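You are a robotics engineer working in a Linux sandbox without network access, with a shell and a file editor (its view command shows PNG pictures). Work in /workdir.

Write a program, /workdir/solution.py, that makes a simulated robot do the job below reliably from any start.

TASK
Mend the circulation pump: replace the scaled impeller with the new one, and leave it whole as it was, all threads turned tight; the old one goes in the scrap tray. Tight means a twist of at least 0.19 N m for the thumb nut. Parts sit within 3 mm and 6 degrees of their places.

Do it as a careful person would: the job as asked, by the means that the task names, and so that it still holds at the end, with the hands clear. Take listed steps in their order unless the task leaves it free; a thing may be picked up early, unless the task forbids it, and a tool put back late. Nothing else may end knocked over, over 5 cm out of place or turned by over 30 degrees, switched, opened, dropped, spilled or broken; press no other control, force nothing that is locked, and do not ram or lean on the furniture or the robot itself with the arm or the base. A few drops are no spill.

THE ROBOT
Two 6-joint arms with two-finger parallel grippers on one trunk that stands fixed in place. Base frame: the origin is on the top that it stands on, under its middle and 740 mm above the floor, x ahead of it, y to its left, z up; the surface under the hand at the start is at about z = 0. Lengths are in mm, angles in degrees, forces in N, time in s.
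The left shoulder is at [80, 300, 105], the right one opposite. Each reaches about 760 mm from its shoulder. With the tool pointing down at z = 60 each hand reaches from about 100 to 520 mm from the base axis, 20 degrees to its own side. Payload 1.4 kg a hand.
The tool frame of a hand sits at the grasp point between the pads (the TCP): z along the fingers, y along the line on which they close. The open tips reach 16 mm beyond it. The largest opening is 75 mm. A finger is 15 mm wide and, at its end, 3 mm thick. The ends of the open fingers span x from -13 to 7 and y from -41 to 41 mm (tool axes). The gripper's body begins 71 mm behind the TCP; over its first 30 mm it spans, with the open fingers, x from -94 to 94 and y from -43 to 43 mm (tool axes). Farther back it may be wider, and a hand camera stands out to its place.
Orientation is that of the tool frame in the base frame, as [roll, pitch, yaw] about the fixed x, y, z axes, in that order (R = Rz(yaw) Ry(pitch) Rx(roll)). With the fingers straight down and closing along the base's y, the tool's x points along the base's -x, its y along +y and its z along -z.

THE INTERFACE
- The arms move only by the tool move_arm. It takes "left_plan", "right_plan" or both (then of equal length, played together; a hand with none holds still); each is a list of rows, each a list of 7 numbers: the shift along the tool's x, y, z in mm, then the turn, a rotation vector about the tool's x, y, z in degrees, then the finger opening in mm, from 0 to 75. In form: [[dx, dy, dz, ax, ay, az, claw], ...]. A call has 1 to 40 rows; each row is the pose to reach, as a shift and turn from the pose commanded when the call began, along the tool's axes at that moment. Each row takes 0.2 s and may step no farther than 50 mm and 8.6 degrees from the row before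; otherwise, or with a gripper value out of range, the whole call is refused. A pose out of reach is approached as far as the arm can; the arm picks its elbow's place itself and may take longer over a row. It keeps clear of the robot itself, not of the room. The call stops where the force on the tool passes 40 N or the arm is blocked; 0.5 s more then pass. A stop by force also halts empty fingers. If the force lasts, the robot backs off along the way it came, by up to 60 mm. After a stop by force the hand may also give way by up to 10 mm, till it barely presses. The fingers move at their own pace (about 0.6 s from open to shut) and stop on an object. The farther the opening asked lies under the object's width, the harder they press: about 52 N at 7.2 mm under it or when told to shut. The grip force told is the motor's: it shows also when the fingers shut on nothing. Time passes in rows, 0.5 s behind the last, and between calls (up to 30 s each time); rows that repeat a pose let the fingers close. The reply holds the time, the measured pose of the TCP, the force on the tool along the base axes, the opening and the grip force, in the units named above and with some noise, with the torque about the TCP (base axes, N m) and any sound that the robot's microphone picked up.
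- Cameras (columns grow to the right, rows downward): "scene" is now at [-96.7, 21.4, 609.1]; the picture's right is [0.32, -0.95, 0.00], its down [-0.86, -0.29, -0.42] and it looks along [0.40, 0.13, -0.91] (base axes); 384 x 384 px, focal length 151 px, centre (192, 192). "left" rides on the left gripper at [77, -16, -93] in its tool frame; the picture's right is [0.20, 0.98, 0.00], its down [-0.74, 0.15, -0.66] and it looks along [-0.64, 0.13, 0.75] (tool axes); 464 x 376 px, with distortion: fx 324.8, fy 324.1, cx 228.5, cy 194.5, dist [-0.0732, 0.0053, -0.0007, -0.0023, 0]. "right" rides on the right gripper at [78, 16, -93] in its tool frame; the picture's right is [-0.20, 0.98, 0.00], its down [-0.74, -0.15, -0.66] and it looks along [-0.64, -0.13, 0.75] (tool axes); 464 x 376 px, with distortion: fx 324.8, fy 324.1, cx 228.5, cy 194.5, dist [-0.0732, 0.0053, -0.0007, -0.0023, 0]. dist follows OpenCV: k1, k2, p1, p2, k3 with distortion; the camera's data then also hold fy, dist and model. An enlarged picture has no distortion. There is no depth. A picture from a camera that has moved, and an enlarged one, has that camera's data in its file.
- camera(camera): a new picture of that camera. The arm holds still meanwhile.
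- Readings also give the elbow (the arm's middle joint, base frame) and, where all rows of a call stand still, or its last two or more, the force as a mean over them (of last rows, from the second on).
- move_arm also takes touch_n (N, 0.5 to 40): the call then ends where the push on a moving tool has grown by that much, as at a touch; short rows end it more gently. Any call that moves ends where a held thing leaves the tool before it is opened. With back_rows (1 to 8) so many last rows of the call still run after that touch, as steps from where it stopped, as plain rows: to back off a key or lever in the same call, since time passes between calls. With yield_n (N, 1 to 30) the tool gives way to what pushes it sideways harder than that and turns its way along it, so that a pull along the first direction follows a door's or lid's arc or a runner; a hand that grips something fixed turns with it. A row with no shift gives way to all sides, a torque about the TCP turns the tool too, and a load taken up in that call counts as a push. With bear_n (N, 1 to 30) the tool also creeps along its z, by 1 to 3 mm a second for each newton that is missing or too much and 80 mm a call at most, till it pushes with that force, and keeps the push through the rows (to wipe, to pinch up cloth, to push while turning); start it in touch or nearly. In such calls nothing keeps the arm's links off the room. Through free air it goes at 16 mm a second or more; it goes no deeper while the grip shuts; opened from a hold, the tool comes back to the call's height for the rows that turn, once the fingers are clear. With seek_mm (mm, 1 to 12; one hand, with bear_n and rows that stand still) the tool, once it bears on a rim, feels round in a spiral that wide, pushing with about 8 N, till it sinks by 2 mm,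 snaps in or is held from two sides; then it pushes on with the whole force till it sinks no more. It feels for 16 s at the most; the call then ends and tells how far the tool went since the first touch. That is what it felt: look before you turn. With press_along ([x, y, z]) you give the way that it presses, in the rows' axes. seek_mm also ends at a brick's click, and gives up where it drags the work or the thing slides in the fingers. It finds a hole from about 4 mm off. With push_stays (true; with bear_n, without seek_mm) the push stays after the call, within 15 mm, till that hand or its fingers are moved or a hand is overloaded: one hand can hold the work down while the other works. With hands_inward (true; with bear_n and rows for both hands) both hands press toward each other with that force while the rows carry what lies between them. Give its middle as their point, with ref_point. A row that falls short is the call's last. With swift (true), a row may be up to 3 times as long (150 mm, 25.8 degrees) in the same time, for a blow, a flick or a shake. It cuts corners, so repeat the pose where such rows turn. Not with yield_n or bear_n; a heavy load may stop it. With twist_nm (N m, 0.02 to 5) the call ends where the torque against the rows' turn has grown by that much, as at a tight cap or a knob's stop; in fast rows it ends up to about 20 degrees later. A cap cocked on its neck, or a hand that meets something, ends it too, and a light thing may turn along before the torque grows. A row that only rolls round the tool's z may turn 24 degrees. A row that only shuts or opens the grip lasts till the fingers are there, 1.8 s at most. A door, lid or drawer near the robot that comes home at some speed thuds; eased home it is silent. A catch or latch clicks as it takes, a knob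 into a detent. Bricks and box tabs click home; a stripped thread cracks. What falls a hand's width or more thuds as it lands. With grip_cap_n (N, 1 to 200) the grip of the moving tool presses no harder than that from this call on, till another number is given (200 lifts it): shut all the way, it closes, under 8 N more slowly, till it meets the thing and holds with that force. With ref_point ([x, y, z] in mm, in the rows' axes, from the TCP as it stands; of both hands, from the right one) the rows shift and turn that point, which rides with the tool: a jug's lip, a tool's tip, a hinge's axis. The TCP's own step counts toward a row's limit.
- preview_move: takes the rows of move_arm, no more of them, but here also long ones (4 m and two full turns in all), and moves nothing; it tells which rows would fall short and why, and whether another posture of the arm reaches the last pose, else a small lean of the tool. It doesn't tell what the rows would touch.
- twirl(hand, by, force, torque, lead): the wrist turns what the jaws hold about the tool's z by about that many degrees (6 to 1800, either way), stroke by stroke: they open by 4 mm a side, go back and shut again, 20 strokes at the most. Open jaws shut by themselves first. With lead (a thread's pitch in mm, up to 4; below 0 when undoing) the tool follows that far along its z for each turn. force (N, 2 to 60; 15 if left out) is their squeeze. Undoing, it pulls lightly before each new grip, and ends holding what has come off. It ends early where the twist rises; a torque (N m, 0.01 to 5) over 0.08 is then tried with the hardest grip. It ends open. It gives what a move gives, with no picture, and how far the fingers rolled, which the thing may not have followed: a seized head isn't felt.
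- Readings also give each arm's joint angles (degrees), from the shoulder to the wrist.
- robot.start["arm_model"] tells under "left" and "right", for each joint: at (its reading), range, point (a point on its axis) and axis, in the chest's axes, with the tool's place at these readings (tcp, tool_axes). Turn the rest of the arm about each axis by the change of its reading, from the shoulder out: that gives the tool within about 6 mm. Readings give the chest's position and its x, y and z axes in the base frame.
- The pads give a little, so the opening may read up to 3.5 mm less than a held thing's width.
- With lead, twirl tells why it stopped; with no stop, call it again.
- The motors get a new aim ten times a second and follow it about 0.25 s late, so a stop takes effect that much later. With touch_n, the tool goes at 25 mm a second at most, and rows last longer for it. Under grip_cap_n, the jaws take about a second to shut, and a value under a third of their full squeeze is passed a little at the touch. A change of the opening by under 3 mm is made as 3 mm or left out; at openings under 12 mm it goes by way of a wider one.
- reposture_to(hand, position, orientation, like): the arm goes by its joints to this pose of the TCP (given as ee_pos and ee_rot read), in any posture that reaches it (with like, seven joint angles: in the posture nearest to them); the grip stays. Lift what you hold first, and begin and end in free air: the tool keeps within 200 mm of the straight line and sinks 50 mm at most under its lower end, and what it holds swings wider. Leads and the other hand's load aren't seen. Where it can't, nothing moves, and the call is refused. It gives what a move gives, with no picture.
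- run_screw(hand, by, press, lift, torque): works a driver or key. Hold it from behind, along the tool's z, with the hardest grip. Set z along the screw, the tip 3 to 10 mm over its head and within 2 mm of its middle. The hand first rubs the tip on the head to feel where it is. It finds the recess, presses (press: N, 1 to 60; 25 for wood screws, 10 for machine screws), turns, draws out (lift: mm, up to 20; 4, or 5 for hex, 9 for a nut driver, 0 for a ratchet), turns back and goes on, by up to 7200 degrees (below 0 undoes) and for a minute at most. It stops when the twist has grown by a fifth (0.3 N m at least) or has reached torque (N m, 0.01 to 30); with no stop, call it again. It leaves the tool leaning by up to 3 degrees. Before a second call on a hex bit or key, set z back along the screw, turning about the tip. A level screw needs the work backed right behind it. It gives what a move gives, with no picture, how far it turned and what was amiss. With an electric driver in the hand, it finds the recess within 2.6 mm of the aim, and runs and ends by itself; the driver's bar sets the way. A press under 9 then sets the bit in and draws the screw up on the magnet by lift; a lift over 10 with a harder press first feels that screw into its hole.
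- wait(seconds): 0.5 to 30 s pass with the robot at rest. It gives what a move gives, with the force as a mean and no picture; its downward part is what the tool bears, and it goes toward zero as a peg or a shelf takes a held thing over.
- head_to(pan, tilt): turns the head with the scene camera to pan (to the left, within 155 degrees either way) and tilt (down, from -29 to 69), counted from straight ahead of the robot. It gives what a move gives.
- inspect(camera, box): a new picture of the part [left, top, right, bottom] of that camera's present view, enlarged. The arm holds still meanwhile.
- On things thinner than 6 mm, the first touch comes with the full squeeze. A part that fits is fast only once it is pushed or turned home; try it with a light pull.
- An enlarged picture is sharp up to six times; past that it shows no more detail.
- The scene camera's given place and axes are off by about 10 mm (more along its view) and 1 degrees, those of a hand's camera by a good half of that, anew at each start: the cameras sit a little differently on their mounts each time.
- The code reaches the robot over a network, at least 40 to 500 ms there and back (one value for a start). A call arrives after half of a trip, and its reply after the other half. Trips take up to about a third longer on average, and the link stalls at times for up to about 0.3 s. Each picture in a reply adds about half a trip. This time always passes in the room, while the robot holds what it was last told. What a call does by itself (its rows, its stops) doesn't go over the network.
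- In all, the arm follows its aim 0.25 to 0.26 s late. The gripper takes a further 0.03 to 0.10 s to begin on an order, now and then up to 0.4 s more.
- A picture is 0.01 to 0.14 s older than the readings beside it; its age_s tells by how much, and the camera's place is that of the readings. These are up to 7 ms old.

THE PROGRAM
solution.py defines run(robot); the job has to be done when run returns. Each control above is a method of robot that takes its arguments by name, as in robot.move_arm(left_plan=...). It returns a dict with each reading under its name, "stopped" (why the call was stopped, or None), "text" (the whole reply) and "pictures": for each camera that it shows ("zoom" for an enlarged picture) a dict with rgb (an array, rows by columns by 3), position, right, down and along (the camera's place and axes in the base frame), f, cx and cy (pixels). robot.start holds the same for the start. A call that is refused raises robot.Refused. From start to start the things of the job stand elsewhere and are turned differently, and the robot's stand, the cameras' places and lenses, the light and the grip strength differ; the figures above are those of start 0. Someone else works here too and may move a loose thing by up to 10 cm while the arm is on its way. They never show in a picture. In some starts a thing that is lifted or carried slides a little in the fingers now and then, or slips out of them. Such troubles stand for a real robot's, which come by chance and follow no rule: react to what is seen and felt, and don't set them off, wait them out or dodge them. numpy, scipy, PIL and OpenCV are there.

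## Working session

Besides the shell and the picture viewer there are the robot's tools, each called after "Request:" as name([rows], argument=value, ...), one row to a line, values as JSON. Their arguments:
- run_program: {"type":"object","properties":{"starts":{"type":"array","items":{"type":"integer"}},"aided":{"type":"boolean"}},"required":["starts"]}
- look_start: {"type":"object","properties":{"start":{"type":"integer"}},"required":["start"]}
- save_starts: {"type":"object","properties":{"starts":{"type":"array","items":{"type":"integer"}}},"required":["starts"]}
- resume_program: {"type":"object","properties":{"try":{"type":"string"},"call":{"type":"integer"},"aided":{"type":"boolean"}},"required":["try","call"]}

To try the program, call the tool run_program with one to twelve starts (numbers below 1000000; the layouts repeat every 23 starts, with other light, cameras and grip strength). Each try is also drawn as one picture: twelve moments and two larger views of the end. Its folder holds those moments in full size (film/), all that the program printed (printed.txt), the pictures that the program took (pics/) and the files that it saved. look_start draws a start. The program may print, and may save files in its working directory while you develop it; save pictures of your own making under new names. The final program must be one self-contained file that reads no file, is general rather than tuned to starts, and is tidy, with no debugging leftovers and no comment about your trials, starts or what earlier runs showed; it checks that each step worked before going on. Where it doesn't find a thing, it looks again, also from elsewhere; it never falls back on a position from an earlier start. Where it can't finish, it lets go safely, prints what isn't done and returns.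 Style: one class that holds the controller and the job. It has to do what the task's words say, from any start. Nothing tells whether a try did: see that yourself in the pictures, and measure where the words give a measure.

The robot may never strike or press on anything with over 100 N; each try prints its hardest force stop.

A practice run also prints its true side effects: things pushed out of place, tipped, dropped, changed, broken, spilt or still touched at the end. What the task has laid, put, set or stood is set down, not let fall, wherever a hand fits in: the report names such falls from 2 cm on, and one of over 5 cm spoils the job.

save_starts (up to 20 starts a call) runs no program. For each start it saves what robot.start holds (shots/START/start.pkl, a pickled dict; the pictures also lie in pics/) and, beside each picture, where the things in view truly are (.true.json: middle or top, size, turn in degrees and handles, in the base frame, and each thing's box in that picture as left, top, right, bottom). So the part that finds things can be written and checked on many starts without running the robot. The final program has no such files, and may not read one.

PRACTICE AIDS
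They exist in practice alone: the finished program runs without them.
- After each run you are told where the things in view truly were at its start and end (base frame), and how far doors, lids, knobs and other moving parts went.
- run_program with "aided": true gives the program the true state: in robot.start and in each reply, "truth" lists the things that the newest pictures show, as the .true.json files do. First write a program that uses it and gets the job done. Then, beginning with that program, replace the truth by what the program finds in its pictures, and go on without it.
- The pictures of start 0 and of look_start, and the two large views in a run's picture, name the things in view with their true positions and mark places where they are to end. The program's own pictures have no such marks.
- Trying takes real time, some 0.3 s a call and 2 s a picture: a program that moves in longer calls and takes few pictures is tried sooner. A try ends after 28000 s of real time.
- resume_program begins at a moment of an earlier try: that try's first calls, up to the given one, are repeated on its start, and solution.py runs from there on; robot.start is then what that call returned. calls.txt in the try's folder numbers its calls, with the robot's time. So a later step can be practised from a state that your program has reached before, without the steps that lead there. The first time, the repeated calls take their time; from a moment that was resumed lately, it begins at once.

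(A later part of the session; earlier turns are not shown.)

```bash
cd /workdir/dev; cat p4.py p5.py
```

```text
    # ---- what is where

    def in_pump(self, part, rise=0.0):
        """The pose of a part that stands so far over its seat."""
        return self.pump @ frame((part.x, 0, part.seat + rise))

    def where(self, part):
        if part is self.held:
            return self.tool() @ self.grasp
        return self.in_pump(part, part.rise) if part.place == "pump" else part.pose

    def assembly(self, but=None):
        """The pump's shape with the parts that are on it."""
        return BODY + [solid for part in self.parts if part.place == "pump" and part is not but
                       for solid in moved(part.shape, part.x, part.seat + part.rise)]

    def loose(self, but=None):
        """Shapes and poses of the parts that are off the pump."""
        return [(part.shape, self.where(part)) for part in self.parts
                if part.place != "pump" and part is not but and self.where(part) is not None]

    def headroom(self):
        """The height of a carried part's underside, or of the fingertips, that clears the pump."""
        return max(solid[6] for solid in self.assembly()) + 10

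    def relief(self, P, margin, but=None):
        """The height of the tallest thing within a margin of each point."""
        things = [(BODY, self.pump), (walls(SCRAP_TRAY), self.scrap_tray), (walls(PARTS_TRAY), self.parts_tray), (LEAFLET, self.leaflet)]
        things += [(part.shape, self.where(part)) for part in self.parts if part is not self.held and part is not but]
        top = np.zeros(len(P))
        for shape, pose in things:
            if pose is not None and norm(P[:, :2] - pose[:2, 3], axis=1).min() < 280:
                local = apply(inv(upright(pose, 0)), P)
                for solid in shape:
                    local[:, 2] = (solid[5] + solid[6]) / 2
                    hit = self.inside([solid], local, -margin)
                    top[hit] = np.maximum(top[hit], solid[6] + pose[2, 3])
        return top

    def floor_at(self, p):
        in_tray = any(self.inside(shape, apply(inv(pose), [p[0], p[1], shape[0][5] + 1]), 0)
                      for shape, pose in ((SCRAP_TRAY, self.scrap_tray), (PARTS_TRAY, self.parts_tray)))
        return TRAY_FLOOR * in_tray

    # ---- looking

    def fit(self, picture, shape, pose, height, spread, others=(), **search):
        """Like locate, with poses in the base frame."""
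        camera = inv(picture["pose"])
        others = [(other, camera @ its_pose) for other, its_pose in others]
        T, share, _ = self.locate(picture, shape, camera @ pose, (0, 0, height), spread, others, **search)
        return picture["pose"] @ T, share

    def see_pump(self, picture, spread=(4, 4, 3, 0.3, 0.3, 1), reach=16, but=None):
        """Updates the pump's pose, without going by the one part whose height is in doubt."""
        centre = self.pump @ up(90)
        others = self.loose() + ([(but.shape, self.where(but))] if but else [])
        T, share = self.fit(picture, self.assembly(but), upright(centre, centre[2, 3]) @ up(-90), 90, spread, others, reach=reach,
                            depths=np.arange(-spread[2], spread[2] + 1, 3), yaws=(0,) if reach < 30 else (-3, 0, 3))
        if share > 0.45:
            self.pump = T
        return share > 0.45

    def rescan_pump(self, picture, reach=130):
        """Finds the pump in a picture where it may be well off its known place."""
        before = self.pump
        shape = [solid for solid in self.assembly() if solid[6] > 70 or solid is BODY[0]]
        for _, self.pump in self.scan(picture, shape, GREY, 0, before[:3, 3], reach, yaw_of(before) + np.arange(-20, 21, 4), 3):
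            if self.see_pump(picture, (12, 12, 12, 3, 3, 3), 40):
                return True
        self.pump = before
        return False

    def see_held(self, picture):
        """Updates how the held part sits in the fingers. It is expected where it was gripped, or last slid to."""
        part, tool = self.held, self.tool()
        yaws = np.arange(-9, 10, 3) if part is self.cover else (0,)
        T, share = self.fit(picture, part.shape, tool @ self.first_grasp, part.grip, (1.5, 1.5, 1.5, 0.6, 0.6, 6),
                            reach=18, depths=(-3, 0, 3), yaws=yaws)
        for tip in (0, -12, 12, -25, 25) if share < 0.5 else ():
            pose = tool @ frame(PAD) @ turn(y=tip) @ frame(-PAD) @ self.first_grasp
            slid, its_share = self.fit(picture, part.shape, pose, part.grip, (5, 5, 5, 3, 3, 6), reach=30,
                                       depths=(-8, -4, 0, 4, 8), yaws=2 * np.array(yaws), keep=2)
            if its_share > max(share + 0.1, 0.6):
                T, share = slid, its_share
        if share > 0.45:
            self.grasp = inv(tool) @ T
            if norm(vec_of(inv(self.first_grasp) @ self.grasp)) > 3.5:
                self.first_grasp = self.grasp
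        return share > 0.45

    def see_part(self, part, picture, reach=14):
        """Updates the pose of a part that lies near its known place."""
        centre = part.pose @ up(part.height)
        expected = part.pose if slope_of(part.pose) > 3 else upright(centre, centre[2, 3]) @ up(-part.height)
        others = self.loose(part) + [(self.assembly(), self.pump)]
        search = dict(reach=reach, depths=(-3, 0, 3), yaws=(-4, 0, 4) if part is self.cover else (0,))
        T, share = self.fit(picture, part.shape, expected, part.height, (8, 8, 3, 0.6, 0.6, 3), others, **search)
        if share < 0.6:
            tipped, its_share = self.fit(picture, part.shape, expected, part.height, (8, 8, 6, 8, 8, 4), others, **search)
            T, share = (tipped, its_share) if its_share > share + 0.15 else (T, share)
        if share < 0.58 or self.tint(picture, part, T) < 0.15:
            return False
        part.pose = T
        return True

    def tint(self, picture, part, pose):
        """How well the colour at a pose suits a part."""
        P = self.visible(picture, part.shape, inv(picture["pose"]) @ pose)[0] * [0.8, 0.8, 1]
        uv, _, seen = self.on_picture(picture, inv(picture["pose"]) @ pose, P, P)
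        u, v = uv[seen].round().astype(int).T
        return self.likeness(self.chroma(picture["image"][v, u]), part.colour).sum() / max(1, len(u))

    def candidates(self, part, picture, centre, reach):
        """Likely poses of a loose part, leaving out those where something else is known to be."""
        yaw = yaw_of(part.pose)
        taken = [pose[:2, 3] for shape, pose in self.loose(part) if shape is part.shape]
        poses = []
        for score, pose in self.scan(picture, part.shape, part.colour, 2, centre, reach,
                                     yaw + (np.arange(-90, 90, 5) if part is self.cover else np.zeros(1)), 12):
            sightline = np.linspace(apply(pose, (0, 0, part.height)), picture["pose"][:3, 3], 80)
            if (score > 0.25 and all(norm(pose[:2, 3] - other) > 24 for other in taken) and
                    (self.relief(sightline, 0, part) < sightline[:, 2] + 10).all()):
                poses.append(up(self.floor_at(pose[:3, 3]) - 2) @ pose)
        return poses[:3]

    def spot(self, part, picture, reach):
        """Searches a hand picture for a loose part."""
        last = part.pose
        for part.pose in self.candidates(part, picture, last[:3, 3], reach):
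            if self.see_part(part, picture, 20):
                return True
        part.pose = last
        return False

    def glance(self, p, back=50):
        """A picture of a place, taken from over the pump's height and that far short of it."""
        z = self.headroom() + (self.held.grip if self.held else 20)
        for radius in np.r_[np.clip(self.radius(p) - back, 190, 480):189:-20]:
            T = self.raised(self.hand_pose(self.polar(radius, self.azimuth(p), 20)), z)
            if self.hand_clear(T, 75, margin=6):
                break
        if self.radius(p) < 210:
            T = self.raised(self.hand_pose(self.polar(190, self.azimuth(p) - 20, 20), 105), z)
        self.opening = self.opening if self.held else 75
        self.travel(T, z)
        return self.snap()

    def see_scrap_tray(self):
        """Updates the scrap tray's pose. Returns the picture that shows it."""
        for _ in range(2):
            picture = self.glance(self.scrap_tray[:3, 3], 30)
            score, pose = self.scan(picture, SCRAP_TRAY, RED, 0, self.scrap_tray[:3, 3], 130, range(0, 90, 2), 1)[0]
            if score > 0.4:
                self.scrap_tray = pose
                return picture
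            found = (self.scan(self.align(view), SCRAP_TRAY, RED, 0, BENCH, 480, range(0, 90, 2), 1)[0] for view in self.overviews())
            self.scrap_tray = next((pose for score, pose in found if score > 0.5), self.scrap_tray)
        raise RuntimeError("the scrap tray is nowhere to be seen")

    def search(self, part):
        """Finds a loose part that isn't at its known place: near it, then all over the bench."""
        last = part.pose
        p = last[:3, 3]
        sideways = rot([0, 0, self.azimuth(p)])[:, 1] * 120
        near = ((self.glance(p + side * sideways, back), p, 230) for side, back in ((0, 70), (0, 170), (1, 90), (-1, 90)))
        wide = ((self.align(picture), BENCH, 480) for picture in self.overviews())
        for picture, centre, reach in chain(near, wide):
            for part.pose in self.candidates(part, picture, centre, reach):
                if self.spot(part, self.glance(part.pose[:3, 3]), 50):
                    return
            part.pose = last
        raise RuntimeError(f"the {part.name} is nowhere to be seen")

    def overviews(self):
        """Overviews with the arm to either side, and then with the head turned."""
        pan, tilt = self.robot.start["head pan, tilt"]
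        for azimuth, swing in ((90, 0), (-20, 0), (90, 30), (90, -30)):
            self.travel(self.hand_pose(self.polar(240, azimuth, 160)), 160)
            if abs(self.state["head pan, tilt"][0] - pan - swing) > 3:
                self.call("head_to", pan=pan + swing, tilt=tilt)
            yield self.overview()

    def align(self, picture):
        """Corrects the pose of an overview by the pump in it."""
        T, share = self.fit(picture, self.assembly(), self.pump, 60, (20, 20, 15, 1, 1, 1), reach=45, depths=(-20, -10, 0, 10, 20))
        return dict(picture, pose=self.pump @ inv(T) @ picture["pose"]) if share > 0.45 else picture

    def find_pump(self):
        """Finds the pump with the scene camera and confirms it with the hand's. Returns the overviews taken."""
        pictures, fitted = [], 0
        for picture in self.overviews():
            pictures.append(picture)
            if fitted < 0.75:
                mount, share, _ = self.fit_mount(self.snap(), 75)
                if share > fitted:
                    self.mount, fitted = mount, share
            for score, self.pump in self.scan(picture, PUMP_TOP, GREY, 0, BENCH, 480, range(0, 180, 4), 2):
                if score > (0.33 if len(pictures) == 1 else 0.25) and fitted > 0.5:
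                    if self.rescan_pump(self.glance(self.pump[:3, 3], 30), 70):
                        return pictures
        raise RuntimeError("the pump is nowhere to be seen")

    def calibrate(self):
        """Fits the offsets of the joint readings to views of the pump from several postures."""
        sightings = []
        p = self.pump[:3, 3]
        self.pump = frame(apply(self.pump, (0, 0, 90)) - [0, 0, 90]) @ turn(z=yaw_of(self.pump))
        for back, spin in ((30, 0), (0, 55), (0, 105), (70, 30), (0, -55), (0, -105), (-20, 0)):
            radius = max(self.radius(p) - back, 190)
            self.travel(self.raised(self.hand_pose(self.polar(radius, self.azimuth(p), 100), spin), 155), 155)
            picture, level = self.snap(), self.pump
            if not (self.see_pump(picture, (8, 8, 6, 2, 2, 2), 35) or self.rescan_pump(picture, 50)):
                continue
            sightings.append((self.joints(), self.reading(), inv(self.pump) @ self.tool()))

            def misses(x):
                pump = frame((x[6], x[7], 0)) @ turn(z=x[8])
                views = [vec_of(inv(self.corrected(q, read, x[:6])) @ pump @ seen) for q, read, seen in sightings]
                return np.r_[x[:6] / [1, 1, 1.5, 2.5, 2.5, 2.5], (views / np.repeat([0.8, 0.25], 3)).ravel()]

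            x = least_squares(misses, np.r_[self.offsets, level[:2, 3], yaw_of(level)], loss="soft_l1", f_scale=3).x
            self.offsets, self.pump = x[:6], frame((x[6], x[7], 0)) @ turn(z=x[8])
        if len(sightings) < 3:
            raise RuntimeError("the hand camera doesn't make out the pump")

    def survey(self):
        """Finds the pump, both trays, the leaflet and the new impeller."""
        pictures = self.find_pump()
        self.calibrate()
        things = ((SCRAP_TRAY, RED, range(0, 90, 2)), (PARTS_TRAY, YELLOW, range(0, 180, 2)), (LEAFLET_LINES, PAPER, range(-180, 0, 2)))
        best = [(0, None)] * len(things)
        for picture in map(self.align, chain(pictures, self.overviews())):
            for k, (shape, colour, yaws) in enumerate(things):
                found = self.scan(picture, shape, colour, 0, BENCH, 480, yaws)
                if shape is LEAFLET_LINES:
                    found = [(score, pose) for score, pose in found if apply(inv(pose), self.pump[:3, 3])[1] < -120]
                best[k] = max([best[k], *found], key=lambda pair: pair[0])
            if best[0][0] > 0.5 and best[1][0] > 0.3:
                break
        else:
            raise RuntimeError("a tray is nowhere to be seen")
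        self.scrap_tray, self.parts_tray, self.leaflet = (pose if score > 0.28 else None for score, pose in best)
        self.new.pose = self.parts_tray @ up(TRAY_FLOOR)
        on_tray = [pose for pose in self.candidates(self.new, picture, self.parts_tray[:3, 3], 190) if pose[2, 3] > 1]
        self.new.pose = (on_tray + [self.new.pose])[0]
        if not self.spot(self.new, self.glance(self.new.pose[:3, 3]), 60):
            self.search(self.new)

    # ---- planning

    def hand_clear(self, T, opening, but=None, margin=3.0):
        """Whether the hand at a pose is free of everything but that part."""
        back = np.interp(HAND_LEVELS, [-50, -40, -21, 15], [-94, -60, -37, -7])
        thick = np.interp(HAND_LEVELS, [-50, -26, 16], [22, 13, 3])
        fingers = apply(T, [(x, side * (opening / 2 + y), z) for z, far, t in zip(HAND_LEVELS, back, thick)
                            for x in np.r_[far:6:8, 6] for y in (0, t / 2, t) for side in (-1, 1)])
        body = apply(T, [(x, y, -71) for x in np.linspace(-94, 94, 11) for y in np.linspace(-43, 43, 5)])
        return ((fingers[:, 2] > self.relief(fingers, 1 + margin, but)).all() and
                (body[:, 2] > self.relief(body, 5 + 3 * margin, but) + 2 * margin).all())

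    def hand_fits(self, T, part, margin=3.0):
        return self.reachable(T, margin) and self.hand_clear(T, part.gape, part, margin)

    def grip_pose(self, part, pose, spin, tilt):
        """The tool's pose for gripping a part at a pose, square to its axis."""
        centre = pose @ up(part.grip)
        return centre @ inv(upright(centre, centre[2, 3])) @ self.hand_pose(centre[:3, 3], spin, tilt)

    def blindness(self, part, spin):
        """A cost for having the pump's body behind the camera's view while the hand is at a stud."""
        p = self.in_pump(part)[:3, 3]
        return 2 * max(0, (p - self.pump[:3, 3]) @ rot([0, 0, self.azimuth(p) + spin])[:, 0])

    def seat_yaw(self, part, grasp):
        """The yaw at which a part that is held so can go into the pump, or None."""
        p = self.in_pump(part)[:3, 3]
        lean = slope_of(self.raised(self.hand_pose(p), self.headroom() + part.grip) @ DOWN)
        if slope_of(inv(grasp) @ DOWN) > lean + 14:
            return None
        straight = self.azimuth(p) - yaw_of(self.in_pump(part) @ inv(grasp))
        spins = sorted(SPINS[:11], key=lambda spin: abs(spin) + self.blindness(part, spin))
        for yaw in [0] if part.keeps_yaw else straight + np.array(spins):
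            low, high = (self.in_pump(part, rise) @ turn(z=yaw) @ inv(grasp) for rise in (0, self.headroom() - part.seat))
            if self.reachable(high, 2) and self.hand_fits(low, part, 2):
                return yaw
        return None

    def grips(self, part, pose):
        """Poses of the tool for gripping a part, the handiest first. A fallen one is gripped ready to be turned up."""
        if slope_of(pose) < 45:
            across = yaw_of(pose) + 90 - self.azimuth(pose[:3, 3])
            options = sorted((abs(wrap(spin - across, 180) if part is self.cover else spin) + 4 * abs(tilt) + 0.1 * abs(spin), spin, tilt)
                             for spin in SPINS for tilt in (0, 6, 12, 18, 24, 30, 36, -8, -16))
            return [self.grip_pose(part, pose, spin, tilt) for _, spin, tilt in options]
        p = apply(up(2) @ pose, (0, 0, part.grip))
        heading = np.degrees(np.arctan2(pose[1, 2], pose[0, 2])) - self.azimuth(p)
        ways = [(heading, LEANS[0]), (heading + 180, LEANS[1])][:1 if part.shape is IMPELLER else 2]
        if slope_of(pose) > 150:
            ways = [(spin, LEANS[1]) for spin in SPINS]
        return [self.hand_pose(p, spin, share * tilt) for share in (1, 0.8, 0.6, 0.3, 0) for spin, tilt in ways]

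    def plan_hold(self, part, goal):
        """The tool's pose in the frame of a part for taking it to a goal, or at least for lifting it."""
        pose = self.where(part)
        lift = up(self.headroom() - pose[2, 3] if part.place == "pump" else 30)
        grips = [T for T in self.grips(part, pose)
                 if self.reachable(lift @ T) and all(norm(vec_of(inv(U) @ T)) > 25 for U in self.blocked)]
        for margin, direct in product((4, 1), (goal == "pump", False)):
            for T in grips:
                if (self.hand_fits(T, part, margin) and (not direct or self.seat_yaw(part, inv(T) @ pose) is not None) and
                        self.spares_body(T)):
                    return inv(pose) @ T
        raise RuntimeError(f"the {part.name} is out of the hand's reach")

    def put(self, part, grasp, p, spin, lean):
        """The pose of a held part that touches the floor at p, with the hand at that spin and the part at that lean."""
        pose = frame(p) @ turn(z=self.azimuth(p) + spin) @ turn(y=-lean) @ turn(z=-yaw_of(inv(grasp)))
        return up(self.floor_at(p) - span(part.shape, pose)[0]) @ pose

    def plan_parking(self, part, grasp, avoid):
        """A pose on a free place of the bench or the parts tray, away from the points to avoid, as upright as can be."""
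        corners = apply(self.parts_tray, [(x, y, 0) for x in (-125, 125) for y in (-155, 155)])
        corners = sorted(corners, key=lambda p: -norm(p - self.scrap_tray[:3, 3]))[:2] + [min(corners, key=self.radius)]
        known = [self.base + (0, 90), (0, 0), *(p[:2] for p in corners),
                 *(pose[:2, 3] for pose in (self.pump, self.scrap_tray, self.parts_tray))]
        if self.leaflet is not None:
            known += [apply(self.leaflet, (x, -130, 0))[:2] for x in (-200, 200)]
        bench = cv2.convexHull(np.array(known, np.float32))
        rim = self.outline(part.shape, np.array([1.0, 0, 1e3]), 12)[0]
        footprint = np.vstack([rim, rim * 0.5]) * [1, 1, 0]
        places = [self.polar(r, a) for r in range(210, 450, 15) for a in range(-90, 110, 4)]
        places = [p for p in places if norm(p - self.scrap_tray[:3, 3]) > 100]
        places.sort(key=lambda p: norm(p - self.pump[:3, 3]) + 0.8 * abs(self.radius(p) - 300))
        tilt = np.degrees(np.arctan2(-grasp[0, 2], -grasp[2, 2]))
        lean = np.clip(tilt, *LEANS) - tilt
        for margin, room in ((32, 110), (25, 85), (20, 50), (10, 0)):
            free = (self.relief(np.array(places), margin + 12) == 0) & (self.relief(np.array(places), room) < 55)
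            for p in np.array(places)[free]:
                if any(norm(p[:2] - q[:2]) < part.width / 2 + 35 for q in avoid):
                    continue
                for spin in (0, 30, -30, 60, -60, 90, -90):
                    pose = self.put(part, grasp, p, spin, lean)
                    under, T = apply(pose, footprint), pose @ inv(grasp)
                    if (all(cv2.pointPolygonTest(bench, tuple(map(float, q[:2])), False) > 0 for q in under) and
                            min(norm(under, axis=1).min() + 20, norm(under[:, :2] - self.base, axis=1).min()) > 150 and
                            not self.relief(under, margin).any() and self.hand_fits(T, part, 4) and self.reachable(up(32) @ T) and
                            self.spares_body(T)):
                        return pose
        raise RuntimeError(f"there is no room to put the {part.name} down")

    def plan_scrapping(self, part):
        """A pose in the scrap tray for the held part, as central and as upright as the reach allows."""
        spots = [apply(self.scrap_tray, (x, y, 0)) for x in (-26, 0, 26) for y in (-26, 0, 26)]
        for lean, p in product(range(0, 130, 4), (spots[4], min(spots, key=self.radius))):
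            pose = self.put(part, self.grasp, p, 0, lean)
            T = pose @ inv(self.grasp)
            if self.hand_fits(T, part) and self.reachable(up(32) @ T) and self.spares_body(T):
                return pose
        raise RuntimeError("the scrap tray is out of the hand's reach")

    def plan_strokes(self, nut):
        """The tilt and the range of spin for turning a nut."""
        best = (0, 0, 0, 0)
        for tilt in (0, 6, 12, 18, 24, -8, -16):
            first = None
            for spin in range(-115, 116, 5):
                low, high = (self.grip_pose(nut, self.in_pump(nut, rise), spin, tilt) for rise in (0, THREAD + 2))
                if self.reachable(high, 2) and self.hand_fits(low, nut, 2):
                    first = spin if first is None else first
                    best = max(best, (spin - first - 2 * abs(tilt), tilt, first, spin))
                else:
                    first = None
            if best[0] > 190:
                break
        if best[3] - best[2] < 50:
            raise RuntimeError("a thumb nut is out of the hand's reach")
        return best[1:]
```

```bash
cd /workdir/dev; cat p6.py p7.py
```

```text
    # ---- handling

    def holding(self):
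        part = self.held
        return (part.squeeze + part.width) / 2 < self.state["left_gripper_width"] < part.width + 4

    def carry(self, T):
        """Goes to a pose over the top of the pump."""
        return self.travel(T, self.headroom() + (self.held.grip if self.held else 8))

    def slide_to(self, T, force, way=-1, home=False):
        """Moves the held part straight down or up to a pose, harder while it sticks. With home, it ends against a stop.

        Returns the way that is left.
        """
        left, push = way * (T[2, 3] - self.tool()[2, 3]), 0
        for _ in range(40):
            before = left
            ahead = max(left - (9 if way > 0 else 5), -3 if home else -1.5)
            stopped = self.follow([self.loaded(up(-way * ahead) @ T, -way * push)])
            left = way * (T[2, 3] - self.tool()[2, 3])
            if stopped or left < (-6 if home else 1) or not self.holding():
                break
            if before - left > 10:
                push = 0
            elif before - left < 1:
                force = min(force, push + 12) if left < 2 else force
                if push >= force:
                    break
                push += 4
        if push:
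            self.follow([up(-way * left) @ T])
        return left

    def sight(self, part):
        """Looks at a part that isn't in the hand."""
        picture = self.snap()
        if part.place == "pump":
            return self.see_pump(picture) or self.rescan_pump(picture)
        return self.see_part(part, picture) or self.spot(part, picture, 130)

    def reach_for(self, part, hold):
        """Brings the open fingers round a part. Gives up where it isn't as planned."""
        self.opening = part.gape
        planned = self.where(part)
        top = span(part.shape, planned)[1]
        self.carry(self.raised(planned @ hold, top + 22))
        for rise, within in ((top + 10 - apply(planned @ hold, PAD)[2], 15), (0, 6)):
            if not self.sight(part):
                self.withdraw()
                self.search(part)
                return False
            change, planned = vec_of(inv(planned) @ self.where(part)), self.where(part)
            if norm(change[:3]) > within or norm(change[3:]) > 8:
                return False
            if rise:
                self.settle(up(rise) @ planned @ hold, 2.5, 20)
            if self.settle(planned @ hold) or norm(vec_of(inv(self.tool()) @ planned @ hold)[:3]) > 4:
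                self.blocked.append(planned @ hold)
                return False
        return True

    def withdraw(self, rise=30):
        T = self.tool()
        T = self.raised(T, apply(T, PAD)[2] + rise)
        self.go(T, 12)
        self.trim(T, 2)

    def let_go(self, place):
        part, pose, self.held = self.held, self.where(self.held), None
        part.place, part.pose, part.rise = place, pose, (inv(self.pump) @ pose)[2, 3] - part.seat
        self.follow([part.gape])
        self.withdraw(part.height - part.grip + 22)

    def take(self, part, goal):
        """Grips a part and lifts it clear."""
        hold = self.plan_hold(part, goal)
        if not self.reach_for(part, hold):
            return
        self.follow([part.squeeze])
        pose, place = self.where(part), part.place
        grasp = inv(self.tool()) @ pose
        self.grasp = self.first_grasp = frame((0, -apply(grasp, (0, 0, part.grip))[1], 0)) @ grasp
        self.held, part.place = part, "hand"
        if not self.holding():
            return self.let_go(place)
        if place == "pump" and self.slide_to(up(part.entry + 4 - pose[2, 3]) @ pose @ hold, part.force, 1) > 5:
            self.let_go(place)
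            return self.gauge(part)
        self.go(up(self.headroom() - pose[2, 3] if place == "pump" else 30) @ pose @ hold, 12)
        self.watch()

    def watch(self, pump=False):
        """Looks at the held part, and at the pump if asked. Tells whether all is in order."""
        picture = self.snap()
        if not self.holding():
            self.lose()
            return False
        seen = self.see_held(picture)
        return seen and (not pump or self.see_pump(picture) or self.rescan_pump(picture))

    def lose(self):
        """Finds the part that has left the fingers."""
        part = self.held
        if norm((inv(self.in_pump(part)) @ self.where(part))[:2, 3]) < 20:
            self.let_go("pump")
            return self.gauge(part)
        self.let_go("bench")
        part.pose = upright(part.pose, 0)
        self.search(part)

    def set_down(self, part, plan, place):
        """Sets the held part down at the pose that plan() gives."""
        pose = plan()
        self.carry(up(30) @ pose @ inv(self.grasp))
        before = self.grasp
        if not self.watch() and self.held is None:
            return
        if norm(vec_of(inv(before) @ self.grasp)[3:]) > 4:
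            pose = plan()
        T = pose @ inv(self.grasp)
        self.settle(up(7) @ T, 1.5)
        if self.slide_to(T, 4, home=True) > 9:
            self.booked.append(pose[:3, 3])
            return self.withdraw()
        self.let_go(place)
        part.pose = upright(part.pose, span(part.shape, part.pose)[0])
        self.see_part(part, self.snap(), 20)

    def park(self, part):
        self.set_down(part, lambda: self.plan_parking(part, self.grasp, self.booked), "bench")

    def scrap(self, part):
        self.see_scrap_tray()
        if self.watch() or self.held:
            self.set_down(part, lambda: self.plan_scrapping(part), "scrap")

    def gauge(self, part, expected=None):
        """Finds how high a part sits on its guide, or else where it has gone. Tells whether it sits as expected."""
        picture = self.snap()
        self.see_pump(picture, but=part)
        others = self.loose() + [(self.assembly(part), self.pump)]
        fits = [self.fit(picture, part.shape, self.in_pump(part, rise), part.height, (0.7, 0.7, 3, 0.7, 0.7, 1), others)
                for rise in np.arange(0, part.entry - part.seat + 3, 3)]
        T, share = max(fits, key=lambda fit: fit[1])
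        if share < 0.45:
            part.pose, part.place = self.where(part), "bench"
            if not self.see_part(part, picture, 30):
                self.search(part)
            return False
        part.rise = max(0.0, (inv(self.pump) @ T)[2, 3] - part.seat)
        if expected is not None and abs(part.rise - expected) < part.blur:
            part.rise = expected
        return part.rise == expected

    def feel_guide(self, part, aim):
        """Rests the held part beside its hole on the guide's tip. The height felt gives its distance from the camera."""
        entry = part.entry - part.seat
        self.settle(aim(entry + 6, 0, 5), 1.2)
        error = self.slide_to(aim(entry, 0, 5), 4, home=True)
        pose = self.where(part)
        ray = apply(pose, (0, 0, part.height)) - (self.tool() @ inv(self.mount))[:3, 3]
        self.grasp = inv(self.tool()) @ frame(ray / ray[2] * -np.clip(error, -4, 4)) @ pose

    def insert(self, part):
        """Lowers the held part onto its guide and pushes it home."""
        yaw = self.seat_yaw(part, self.grasp)
        if yaw is None:
            return self.park(part)
        entry, clear = part.entry - part.seat, self.headroom() - part.seat
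        guides = [(-STUD, 0, 0), (STUD, 0, 0)] if part is self.cover else [(0, 0, 0)]
        small = part.width < 30

        def aim(rise, along=0, across=0):
            T = self.in_pump(part, rise) @ turn(z=yaw) @ inv(self.grasp)
            return frame(rot([0, 0, yaw_of(T)]) @ (along, across, 0)) @ T

        self.carry(aim(clear))
        for look in range(7):
            if not self.watch(pump=True):
                return
            miss = apply(inv(self.in_pump(part) @ turn(z=yaw)) @ self.where(part), guides) - guides
            if look > 1 and (small or norm(miss[:, :2], axis=1).max() < 0.3 + 0.12 * look):
                break
            if not self.hand_fits(aim(part.thread), part, 1):
                return self.withdraw()
            self.settle(aim(entry + (5 if look else 18 if part is self.ring else 10)), 0.4)
        if small:
            self.feel_guide(part, aim)
        free = min(entry - part.thread, 7)
        for shift in SEEK:
            if small or any(shift):
                self.go(up(4) @ self.tool())
                self.settle(aim(entry + 3, *shift), 0.4)
            if self.slide_to(aim(entry - free, *shift), 4) < 0.5 * free + 0.5 or not self.holding():
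                break
        else:
            return self.go(aim(clear), 12)
        if self.holding() and self.slide_to(aim(part.thread, *shift), part.force, home=True) > 4 and self.holding():
            self.slide_to(aim(entry + 4, *shift), part.force, 1)
            return
        self.let_go("pump")
        self.gauge(part, part.thread)

    def bring(self, part, goal):
        """Takes a part to the "bench", the "scrap" tray or the "pump", whatever happens on the way."""
        self.blocked = []
        for _ in range(20):
            if part.place == goal and (goal != "pump" or part.rise <= part.thread):
                return
            if self.held is part:
                dict(pump=self.insert, scrap=self.scrap, bench=self.park)[goal](part)
            else:
                self.take(part, goal)
        raise RuntimeError(f"the {part.name} didn't get to the {goal}")

    # ---- threads

    def sweep(self, nut, tilt, start, end, rise=0.0):
        """Poses that turn the hand about a nut's axis, rising with its thread."""
        count = max(1, int(np.ceil(abs(end - start) / 23)))
        return [self.grip_pose(nut, self.in_pump(nut, np.clip(nut.rise + rise * k, 0, THREAD)), start + (end - start) * k, tilt)
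                for k in np.arange(1, count + 1) / count]

    def straddle(self, nut):
        """Brings the open fingers round a nut on its stud. Returns the tilt and the spins for its strokes."""
        for _ in range(4):
            tilt, low, high = self.plan_strokes(nut)
            middle = min(range(low + 50, high + 1, 5), key=lambda spin: abs(spin) + self.blindness(nut, spin))
            if self.reach_for(nut, inv(self.where(nut)) @ self.grip_pose(nut, self.where(nut), middle, tilt)):
                return tilt, low, middle, high
        raise RuntimeError("the fingers didn't get round a thumb nut")

    def stroke(self, nut, tilt, start, middle, end, squeeze, **options):
        """One turn of the wrist with the nut in the fingers, from and back to the middle spin. Returns its angle."""
        self.follow([*self.sweep(nut, tilt, middle, start), squeeze], swift=True)
        self.follow(self.sweep(nut, tilt, start, end, PITCH * (end - start) / 360), swift=True, **options)
        end = wrap(yaw_of(self.tool()) - self.azimuth(self.where(nut)[:3, 3]))
        angle = max(0, abs(end - start) - 8)
        nut.rise = np.clip(nut.rise + np.sign(end - start) * PITCH * angle / 360, 0, THREAD)
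        self.follow([nut.gape, *self.sweep(nut, tilt, end, middle)], swift=True)
        self.see_pump(self.snap(), (2, 2, 1, 0.2, 0.2, 0.5), 8)
        return angle

    def unscrew(self, nut, squeeze):
        """Turns a nut off its thread, so that it rests on the stud's tip."""
        tilt, low, middle, high = self.straddle(nut)
        for _ in range(int(np.ceil((THREAD - min(nut.rise, 4) + 0.5) / PITCH * 360 / (high - low - 8)))):
            self.stroke(nut, tilt, low, middle, high, squeeze)
        self.withdraw()
        self.gauge(nut, THREAD)

    def tighten(self, nut, tilt, middle, squeeze):
        """Turns a nut on in small steps. It is tight if the twist is there early and the fingers then slip on it."""
        self.follow([squeeze])
        twists = []
        for spin in range(middle, middle - 48, -6):
            self.follow(self.sweep(nut, tilt, spin, spin - 6), hold=2)
            twists.append(self.state["left_moment"][2])
        self.follow([nut.gape, *self.sweep(nut, tilt, middle - 48, middle)], swift=True)
        return max(twists[:5]) >= TIGHT

    def screw(self, nut, grip):
        """Runs a nut down its thread with a grip that slips before the thread can suffer. Tells whether it came tight."""
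        tilt, low, middle, high = self.straddle(nut)
        self.follow([nut.squeeze])
        squeeze = nut.width - np.clip((nut.width - nut.squeeze) * grip / max(1, self.state["left_gripper_force"]), 2.5, 8)
        self.follow([nut.gape])
        tight = False
        for _ in range(int((nut.rise + 1) / PITCH * 360 / (high - low - 8)) + 3):
            resisted = self.stroke(nut, tilt, high, middle, low, squeeze, twist_nm=0.22) < high - low - 20
            tight = (resisted or nut.rise == 0) and self.tighten(nut, tilt, middle, squeeze)
            if tight:
                break
        self.withdraw()
        return tight

    # ---- the job

    def book_cover(self):
        """Keeps the nuts off the place that the cover will need."""
        pose = self.plan_parking(self.cover, inv(self.plan_hold(self.cover, "bench")), [])
        self.booked = list(apply(pose, self.outline(COVER, np.array([1.0, 0, 1e3]), 12)[0]))

    def remove(self, nut):
        self.book_cover()
        for attempt in range(4):
            self.unscrew(nut, nut.squeeze - 1.5 * attempt)
            for _ in range(2):
                if nut.place == "pump" and nut.rise >= THREAD:
                    self.take(nut, "bench")
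            if nut.place != "pump":
                self.bring(nut, "bench")
                self.booked = []
                return
        raise RuntimeError("a thumb nut doesn't come off")

    def fasten(self, nut):
        """Screws a nut on. It is down on the cover if it comes tight after its thread's full count of turns."""
        for attempt in range(4):
            self.bring(nut, "pump")
            tight = self.screw(nut, NUT_GRIP + 4 * attempt)
            counted, down = nut.rise, self.gauge(nut, 0.0)
            if tight and down and counted < 1.5 + attempt:
                return
            if nut.place == "pump" and (tight or not down):
                nut.rise = min(nut.rise, counted)
                self.remove(nut)
        raise RuntimeError("a thumb nut doesn't come tight")

    def check_scrap(self):
        """Makes sure that the old impeller lies in the scrap tray."""
        for _ in range(3):
            self.bring(self.old, "scrap")
            picture = self.see_scrap_tray()
            if not (self.see_part(self.old, picture) or self.spot(self.old, picture, 130)):
                self.search(self.old)
            if np.abs((inv(self.scrap_tray) @ self.old.pose)[:2, 3]).max() < 52:
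                return
            self.old.place = "bench"
        raise RuntimeError("the old impeller doesn't stay in the scrap tray")

    def steps(self):
        yield "finding the things", self.survey
        for nut in self.nuts:
            yield "taking off a thumb nut", partial(self.remove, nut)
        for part in (self.cover, self.ring):
            yield f"taking off the {part.name}", partial(self.bring, part, "bench")
        yield "scrapping the old impeller", self.check_scrap
        for part in (self.new, self.ring, self.cover):
            yield f"fitting the {part.name}", partial(self.bring, part, "pump")
        for nut in self.nuts:
            yield "tightening a thumb nut", partial(self.fasten, nut)
        yield "checking the scrap tray", self.check_scrap

    def stand_clear(self):
        """Puts down what is held and takes the hand out of the way."""
        if self.held is not None:
            self.park(self.held)
        self.withdraw()
        self.travel(self.hand_pose(self.polar(240, 60, 160)), 160)

    def work(self):
        steps = list(self.steps())
        for k, (_, step) in enumerate(steps):
            try:
                step()
            except (RuntimeError, self.robot.Refused) as trouble:
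                print(f"Stopped: {trouble}. Not done: {', '.join(name for name, _ in steps[k:])}.")
                break
        self.stand_clear()
```

```bash
cd /workdir/dev; cat dbg.py e11.py build.py ed.py an.py tr.sh t5.py
```

```text
import pickle, base64, zlib, time
np.set_printoptions(suppress=True, precision=2, linewidth=170)
_out = open('dbg.txt', 'w', buffering=1) if __import__('os').getcwd() != '/workdir/dev' else None
def say(*a): print(*a, file=_out)
class Dbg(Job):
    def __init__(self, robot):
        self.log, self.marks, self.ncalls, self.truth, self.depth, self.fits = [], {}, 0, {}, 0, []
        self.note(robot.start, "start")
        super().__init__(robot)
    def note(self, r, tag):
        k = 0
        for t in r.get("truth", ()):
            n = t["name"]
            if n == "thumb nut": n = "nut%d" % k; k += 1
            self.truth[n] = t
        r = {k: v for k, v in r.items() if k != "text"}; r["n"] = self.ncalls
        if "pictures" in r and tag != "start": r["pictures"] = {c: dict(p, rgb=cv2.imencode(".jpg", p["rgb"], [1, 97, cv2.IMWRITE_JPEG_SAMPLING_FACTOR, cv2.IMWRITE_JPEG_SAMPLING_FACTOR_444])[1]) for c, p in r["pictures"].items()}
        self.log.append((tag, r))
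    def call(self, name, **a):
        r = super().call(name, **a); self.ncalls += 1
        self.note(r, (name, {k: (v[-1] if k.endswith("plan") else v) for k, v in a.items()}))
        odd = [k[:150] + ('' if v is True or v is None else ' ' + str(v)[:100]) for k, v in r.items() if not k.startswith(("left_", "right_", "chest", "head", "left joints", "right joints", "stopped")) and k not in ("t", "text", "pictures", "truth", "arm_model")]
        if name not in ('preview_move', 'camera', 'inspect') and (r.get("stopped") or odd): say("   !", self.ncalls, r.get("t"), str(r.get("stopped"))[:150], odd)
        return r
    def snap(self):
        p = super().snap()
        self.log[-1][1]["dev"] = dict(tag=self.ncalls, tool=self.tool(), mount=self.mount.copy(), pump=getattr(self, "pump", None), width=self.state["left_gripper_width"], grasp=getattr(self, "grasp", None))
        return p
    def overview(self):
        p = super().overview()
        for _, r in self.log[-16:]:
            if "zoom" in r.get("pictures", {}): r["pictures"] = {}
        self.log.append(("overview", dict(n=self.ncalls, pictures=dict(overview=dict({k: p[k] for k in ("pose", "f", "cx", "cy")}, rgb=cv2.imencode(".jpg", p["rgb"], [1, 97])[1])), truth=list(self.truth.values()))))
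        return p
    def tname(self, part):
        if part.shape is NUT:
            c = [k for k in ("nut0", "nut1") if k in self.truth]
            P = self.where(part)
            return P is not None and min(c, key=lambda k: norm(np.array(self.truth[k]["centre"]) - apply(P, (0, 0, 8)))) if c else None
        return dict(cover="pump cover").get(part.name) or {"old impeller": "scaled impeller"}.get(part.name, part.name)
    def err(self, part):
        t = self.truth.get(self.tname(part))
        if not t or self.pump is None or self.where(part) is None: return ""
        P = self.where(part)
        return "| true %s tilt %s yaw %s err %s" % (t["centre"], t["tilt"], t["yaw"], (apply(P, (0, 0, part.height / 2)) - t["centre"]).round(1)) + (" rise %.1f" % part.rise if part.place == "pump" else "")
    def pose_text(self):
        T = self.tool(); p = apply(T, PAD)
        return "r%.0f az%.0f z%.1f s%.0f t%.0f w%.1f F%s" % (self.radius(p), self.azimuth(p), p[2], wrap(yaw_of(T) - self.azimuth(p)), slope_of(T @ DOWN), self.state["left_gripper_width"], self.state["left_force"])
    def fit(self, picture, shape, pose, height, spread, others=(), **k):
        T, share = super().fit(picture, shape, pose, height, spread, others, **k)
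        name = {id(NUT): "nut", id(RING): "ring", id(COVER): "cover", id(IMPELLER): "imp"}.get(id(shape), "pump%d" % len(shape))
        self.fits.append((self.ncalls, shape, inv(picture["pose"]) @ T, share))
        say("   " * self.depth + " fit", self.ncalls, name, "%.2f" % share, vec_of(inv(pose @ up(height)) @ T @ up(height)).round(1))
        return T, share
    def scan(self, *a, **k):
        f = super().scan(*a, **k)
        say("   " * self.depth + " scan", [(round(s, 2), P[:2, 3].round().tolist(), round(yaw_of(P))) for s, P in f[:4]])
        return f
    def tighten(self, *a):
        n = len(self.log); r = super().tighten(*a)
        say("   twists", [(x["left_moment"][2], x["left_gripper_force"]) for _, x in self.log[n:-1]])
        return r
    def spares_body(self, T):
        r = super().spares_body(T)
        if not r: say("   body in the way", T[:3, 3])
        return r
    def steps(self):
        for k, (name, step) in enumerate(super().steps()):
            def f(k=k, step=step):
                self.stage = k; self.checkpoint("s%d" % k); step()
            if k >= getattr(self, "stage", 0): yield name, f
    def checkpoint(self, name):
        state = {k: v for k, v in self.__dict__.items() if k not in ("robot", "log", "marks", "fits")}
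        state["state"] = {k: v for k, v in self.state.items() if k not in ("pictures", "arm_model")}
        self.marks[name] = pickle.dumps(state)
        say("== checkpoint", name, self.ncalls, self.state["t"])
    @classmethod
    def resume(cls, robot, blob):
        self = cls.__new__(cls)
        self.__dict__.update(pickle.loads(zlib.decompress(base64.b64decode(blob))))
        self.robot, self.log, self.marks, self.fits, self.depth = robot, [], {}, [], 0
        for p in self.parts: p.shape = next(s for s in (NUT, RING, COVER, IMPELLER) if s[0][4] == p.shape[0][4]); p.blur = 2.0 if p.shape is RING else 3.5
        return self
    def save(self):
        pickle.dump(self.log, open("log.pkl", "wb")); pickle.dump(self.marks, open("marks.pkl", "wb")); pickle.dump(self.fits, open("fits.pkl", "wb"))
def _trace(name):
    inner = getattr(Dbg, name)
    def f(self, *a, **k):
        part = next((x for x in a if isinstance(x, SimpleNamespace)), self.held)
        args = " ".join(x.name + "/" + x.place if isinstance(x, SimpleNamespace) else str(x) for x in a if isinstance(x, (SimpleNamespace, str, int, float)))
        if name not in BRIEF: say("   " * self.depth + ">", name, args, "call", self.ncalls, "t", self.state["t"])
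        self.depth += 1
        try: r = inner(self, *a, **k)
        finally: self.depth -= 1
        say("   " * self.depth + "<", name, args if name in BRIEF else "", r if isinstance(r, (bool, np.bool_, str, tuple)) else "%.2f" % r if isinstance(r, float) else "", self.pose_text(), self.err(part) if part else "")
        return r
    setattr(Dbg, name, f)
BRIEF = "slide_to watch sight gauge see_scrap_tray stroke let_go glance plan_strokes".split()
for _n in BRIEF + "find_pump calibrate survey search take lose set_down feel_guide insert unscrew screw tighten straddle upright_part".split():
    if hasattr(Job, _n): _trace(_n)
def run(robot):
    j=Dbg.resume(robot,BLOB) if BLOB else Dbg(robot)
    try: j.work()
    except Exception:
        import traceback; say(traceback.format_exc()); print('CRASH',traceback.format_exc()[-300:])
    finally: j.save()
import sys,glob,pickle,base64,zlib
src=''.join(open(f'/workdir/dev/{n}.py').read()+'\n' for n in sys.argv[1].split('+'))
blob=None
if len(sys.argv)>2:
    d=glob.glob(f'/workdir/runs/{sys.argv[2]}*')[0];m=pickle.load(open(d+'/marks.pkl','rb'))[sys.argv[3]]
    print(d.split('/')[-1],'call',pickle.loads(m)['ncalls']);blob=base64.b64encode(zlib.compress(m)).decode()
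open('/workdir/solution.py','w').write(src+f'\nBLOB={blob!r}\n')
import re
def sub(f,a,b,n=1):
    s=open(f).read(); assert s.count(a)>=1,(f,a[:60]); assert n==0 or s.count(a)==n,(f,s.count(a),a[:60]); open(f,'w').write(s.replace(a,b))
def method(f,name,new):
    s=open(f).read(); m=re.search(r'(    @staticmethod\n)?    def %s\(.*?(?=^    def |^    @static|^    # ----|^def |\Z)'%name,s,re.S|re.M); assert m,(f,name)
    open(f,'w').write(s[:m.start()]+(new.strip('\n')+'\n\n' if new else '')+s[m.end():])
# an.py run : one line per start with the sequence of events
import sys,glob,re
for d in sorted(glob.glob(f'/workdir/runs/{sys.argv[1]}_*'),key=lambda d:int(d.split('start')[1])):
    out=''; t0=0; ns=0; nw=0
    for l in open(d+'/dbg.txt'):
        s=l.strip(); w=s.split()
        if not w: continue
        if w[0]=='==': out+=' %s@%s'%(w[2],w[3])
        elif w[0]=='>' and w[1] in('take','insert','set_down','search','lose','straddle','rescue','right'): 
            out+=' '+dict(take='T',insert='I',set_down='D',search='SEARCH',lose='LOSE',straddle='',rescue='RESCUE',right='RIGHT')[w[1]]
        elif w[0]=='<' and w[1]=='stroke': ns+=1
        elif w[0]=='<' and w[1] in('unscrew','screw'): out+=' x%d'%ns; ns=0
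        elif w[0]=='<' and w[1]=='tighten': out+=' (%s)'%w[2]
        elif w[0]=='<' and w[1]=='glance': out+='g'
        elif w[0]=='<' and w[1]=='watch' and w[2]=='False': out+=' w!'
        elif w[0]=='<' and w[1]=='sight' and 'False' in s: out+=' s!'
        elif w[0]=='!': out+=' !%s[%s]'%(w[1],' '.join(w[3:])[:40])
        elif 'Traceback' in s: out+=' CRASH'
    print(d.split('/')[-1],re.sub(' +',' ',out),open(d+'/printed.txt').read()[:200].strip())
#!/bin/bash
# tr.sh run from to : compact trace between checkpoints
awk -v a="checkpoint s$2 " -v b="checkpoint s$3 " 'index($0,a){p=1} index($0,b){p=0} p' /workdir/runs/$1/dbg.txt | sed -E 's/thumb nut/nut/; s/guide ring/ring/; s/ impeller//; s/([0-9]\.[0-9]{2})[0-9]+/\1/g; s/\.0([],  ])/\1/g; s/ +/ /g; s/\| true//; s/tilt /t/; s/yaw /y/; s/, /,/g'
# offline planning check on true layouts
from sv import *
import time,json
def layout(i):
    j=job(i); T={}
    for s in (i,i+23):
        for f in glob.glob(f'/workdir/shots/{s}/pics/*.true.json'): T.update(tdict(json.load(open(f))['things']))
    L,o=loadrun(folder(i))
    for _,r in L: T.update(tdict(r.get('truth',[])))
    P=lambda n,z=0: frame([*T[n]['centre'][:2],z])@turn(z=T[n]['yaw'])
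    j.pump=P('pump cover'); j.scrap_tray=P('scrap tray'); j.parts_tray=P('parts tray'); j.leaflet=P('leaflet'); j.new.pose=P('new impeller',4)
    j.spares_body=lambda T: True
    return j,T
def desc(j,T): return 'r%3.0f s%4.0f t%2.0f'%(j.radius(apply(T,PAD)),wrap(yaw_of(T)-j.azimuth(apply(T,PAD))),slope_of(T@DOWN))
if __name__=='__main__':
  ims=[]
  for i in range(int(sys.argv[1]),int(sys.argv[2])):
    j,T=layout(i); t0=time.time(); out='%2d r%3.0f '%(i,j.radius(j.pump[:3,3]))
    try:
        B=j.plan_parking(j.cover,inv(j.plan_hold(j.cover,'bench')),[]); B=list(apply(B,j.outline(COVER,np.array([1,0,1e3]),12)[0]))
        for n in j.nuts: out+=' %s'%(j.plan_strokes(n),)
        for p in (*j.nuts,j.cover,j.ring,j.old):
            h=j.plan_hold(p,'bench'); j.grasp=inv(h); out+=' |'+p.name[:3]+' '+desc(j,j.where(p)@h)[5:]; p.place='hand'; j.held=p
            p.pose=j.plan_parking(p,j.grasp,B if p.shape is NUT else []) if p is not j.old else j.plan_scrapping(p); p.place='bench'; j.held=None; out+=' > '+desc(j,p.pose@h)
        poses=[(p.shape,p.pose) for p in j.parts]
        out+='\n      '
        for p in (j.new,j.ring,j.cover,*j.nuts):
            h=j.plan_hold(p,'pump'); out+=' |'+p.name[:3]+' '+desc(j,p.pose@h); p.place='hand'; j.held=p; y=j.seat_yaw(p,inv(h))
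            out+=' > '+('RELAY' if y is None else desc(j,j.in_pump(p)@turn(z=y)@h)[5:]); p.place='pump'; j.held=None
    except RuntimeError as e: out+=' FAIL '+str(e); poses=[]
    print(out,'%.0fs'%(time.time()-t0),flush=True)
    im=np.full((300,400,3),255,np.uint8); px=lambda q:(int((850-q[1])/3),int((780-q[0])/3))
    lf=T['leaflet']; LF=frame([*lf['centre'][:2],0])@turn(z=lf['yaw'])
    for shape,pose in poses+[(BODY,j.pump),(SCRAP_TRAY,j.scrap_tray),(PARTS_TRAY,j.parts_tray),([box(-210,210,-96,96,0,1,'xy')],LF),([tube(60,300,0,50,0,1,'o'),tube(0,0,0,55,0,1,'o')],np.eye(4))]:
        for q in apply(pose,j.outline(shape,np.array([1,0,1e3]),2)[0]): cv2.circle(im,px(q),0,(200,0,0) if shape in(NUT,RING,COVER) else (0,0,0))
    cv2.putText(im,str(i),(4,20),0,.7,(0,100,0),2); cv2.imwrite(f'/tmp/pl{i}.png',im)
```

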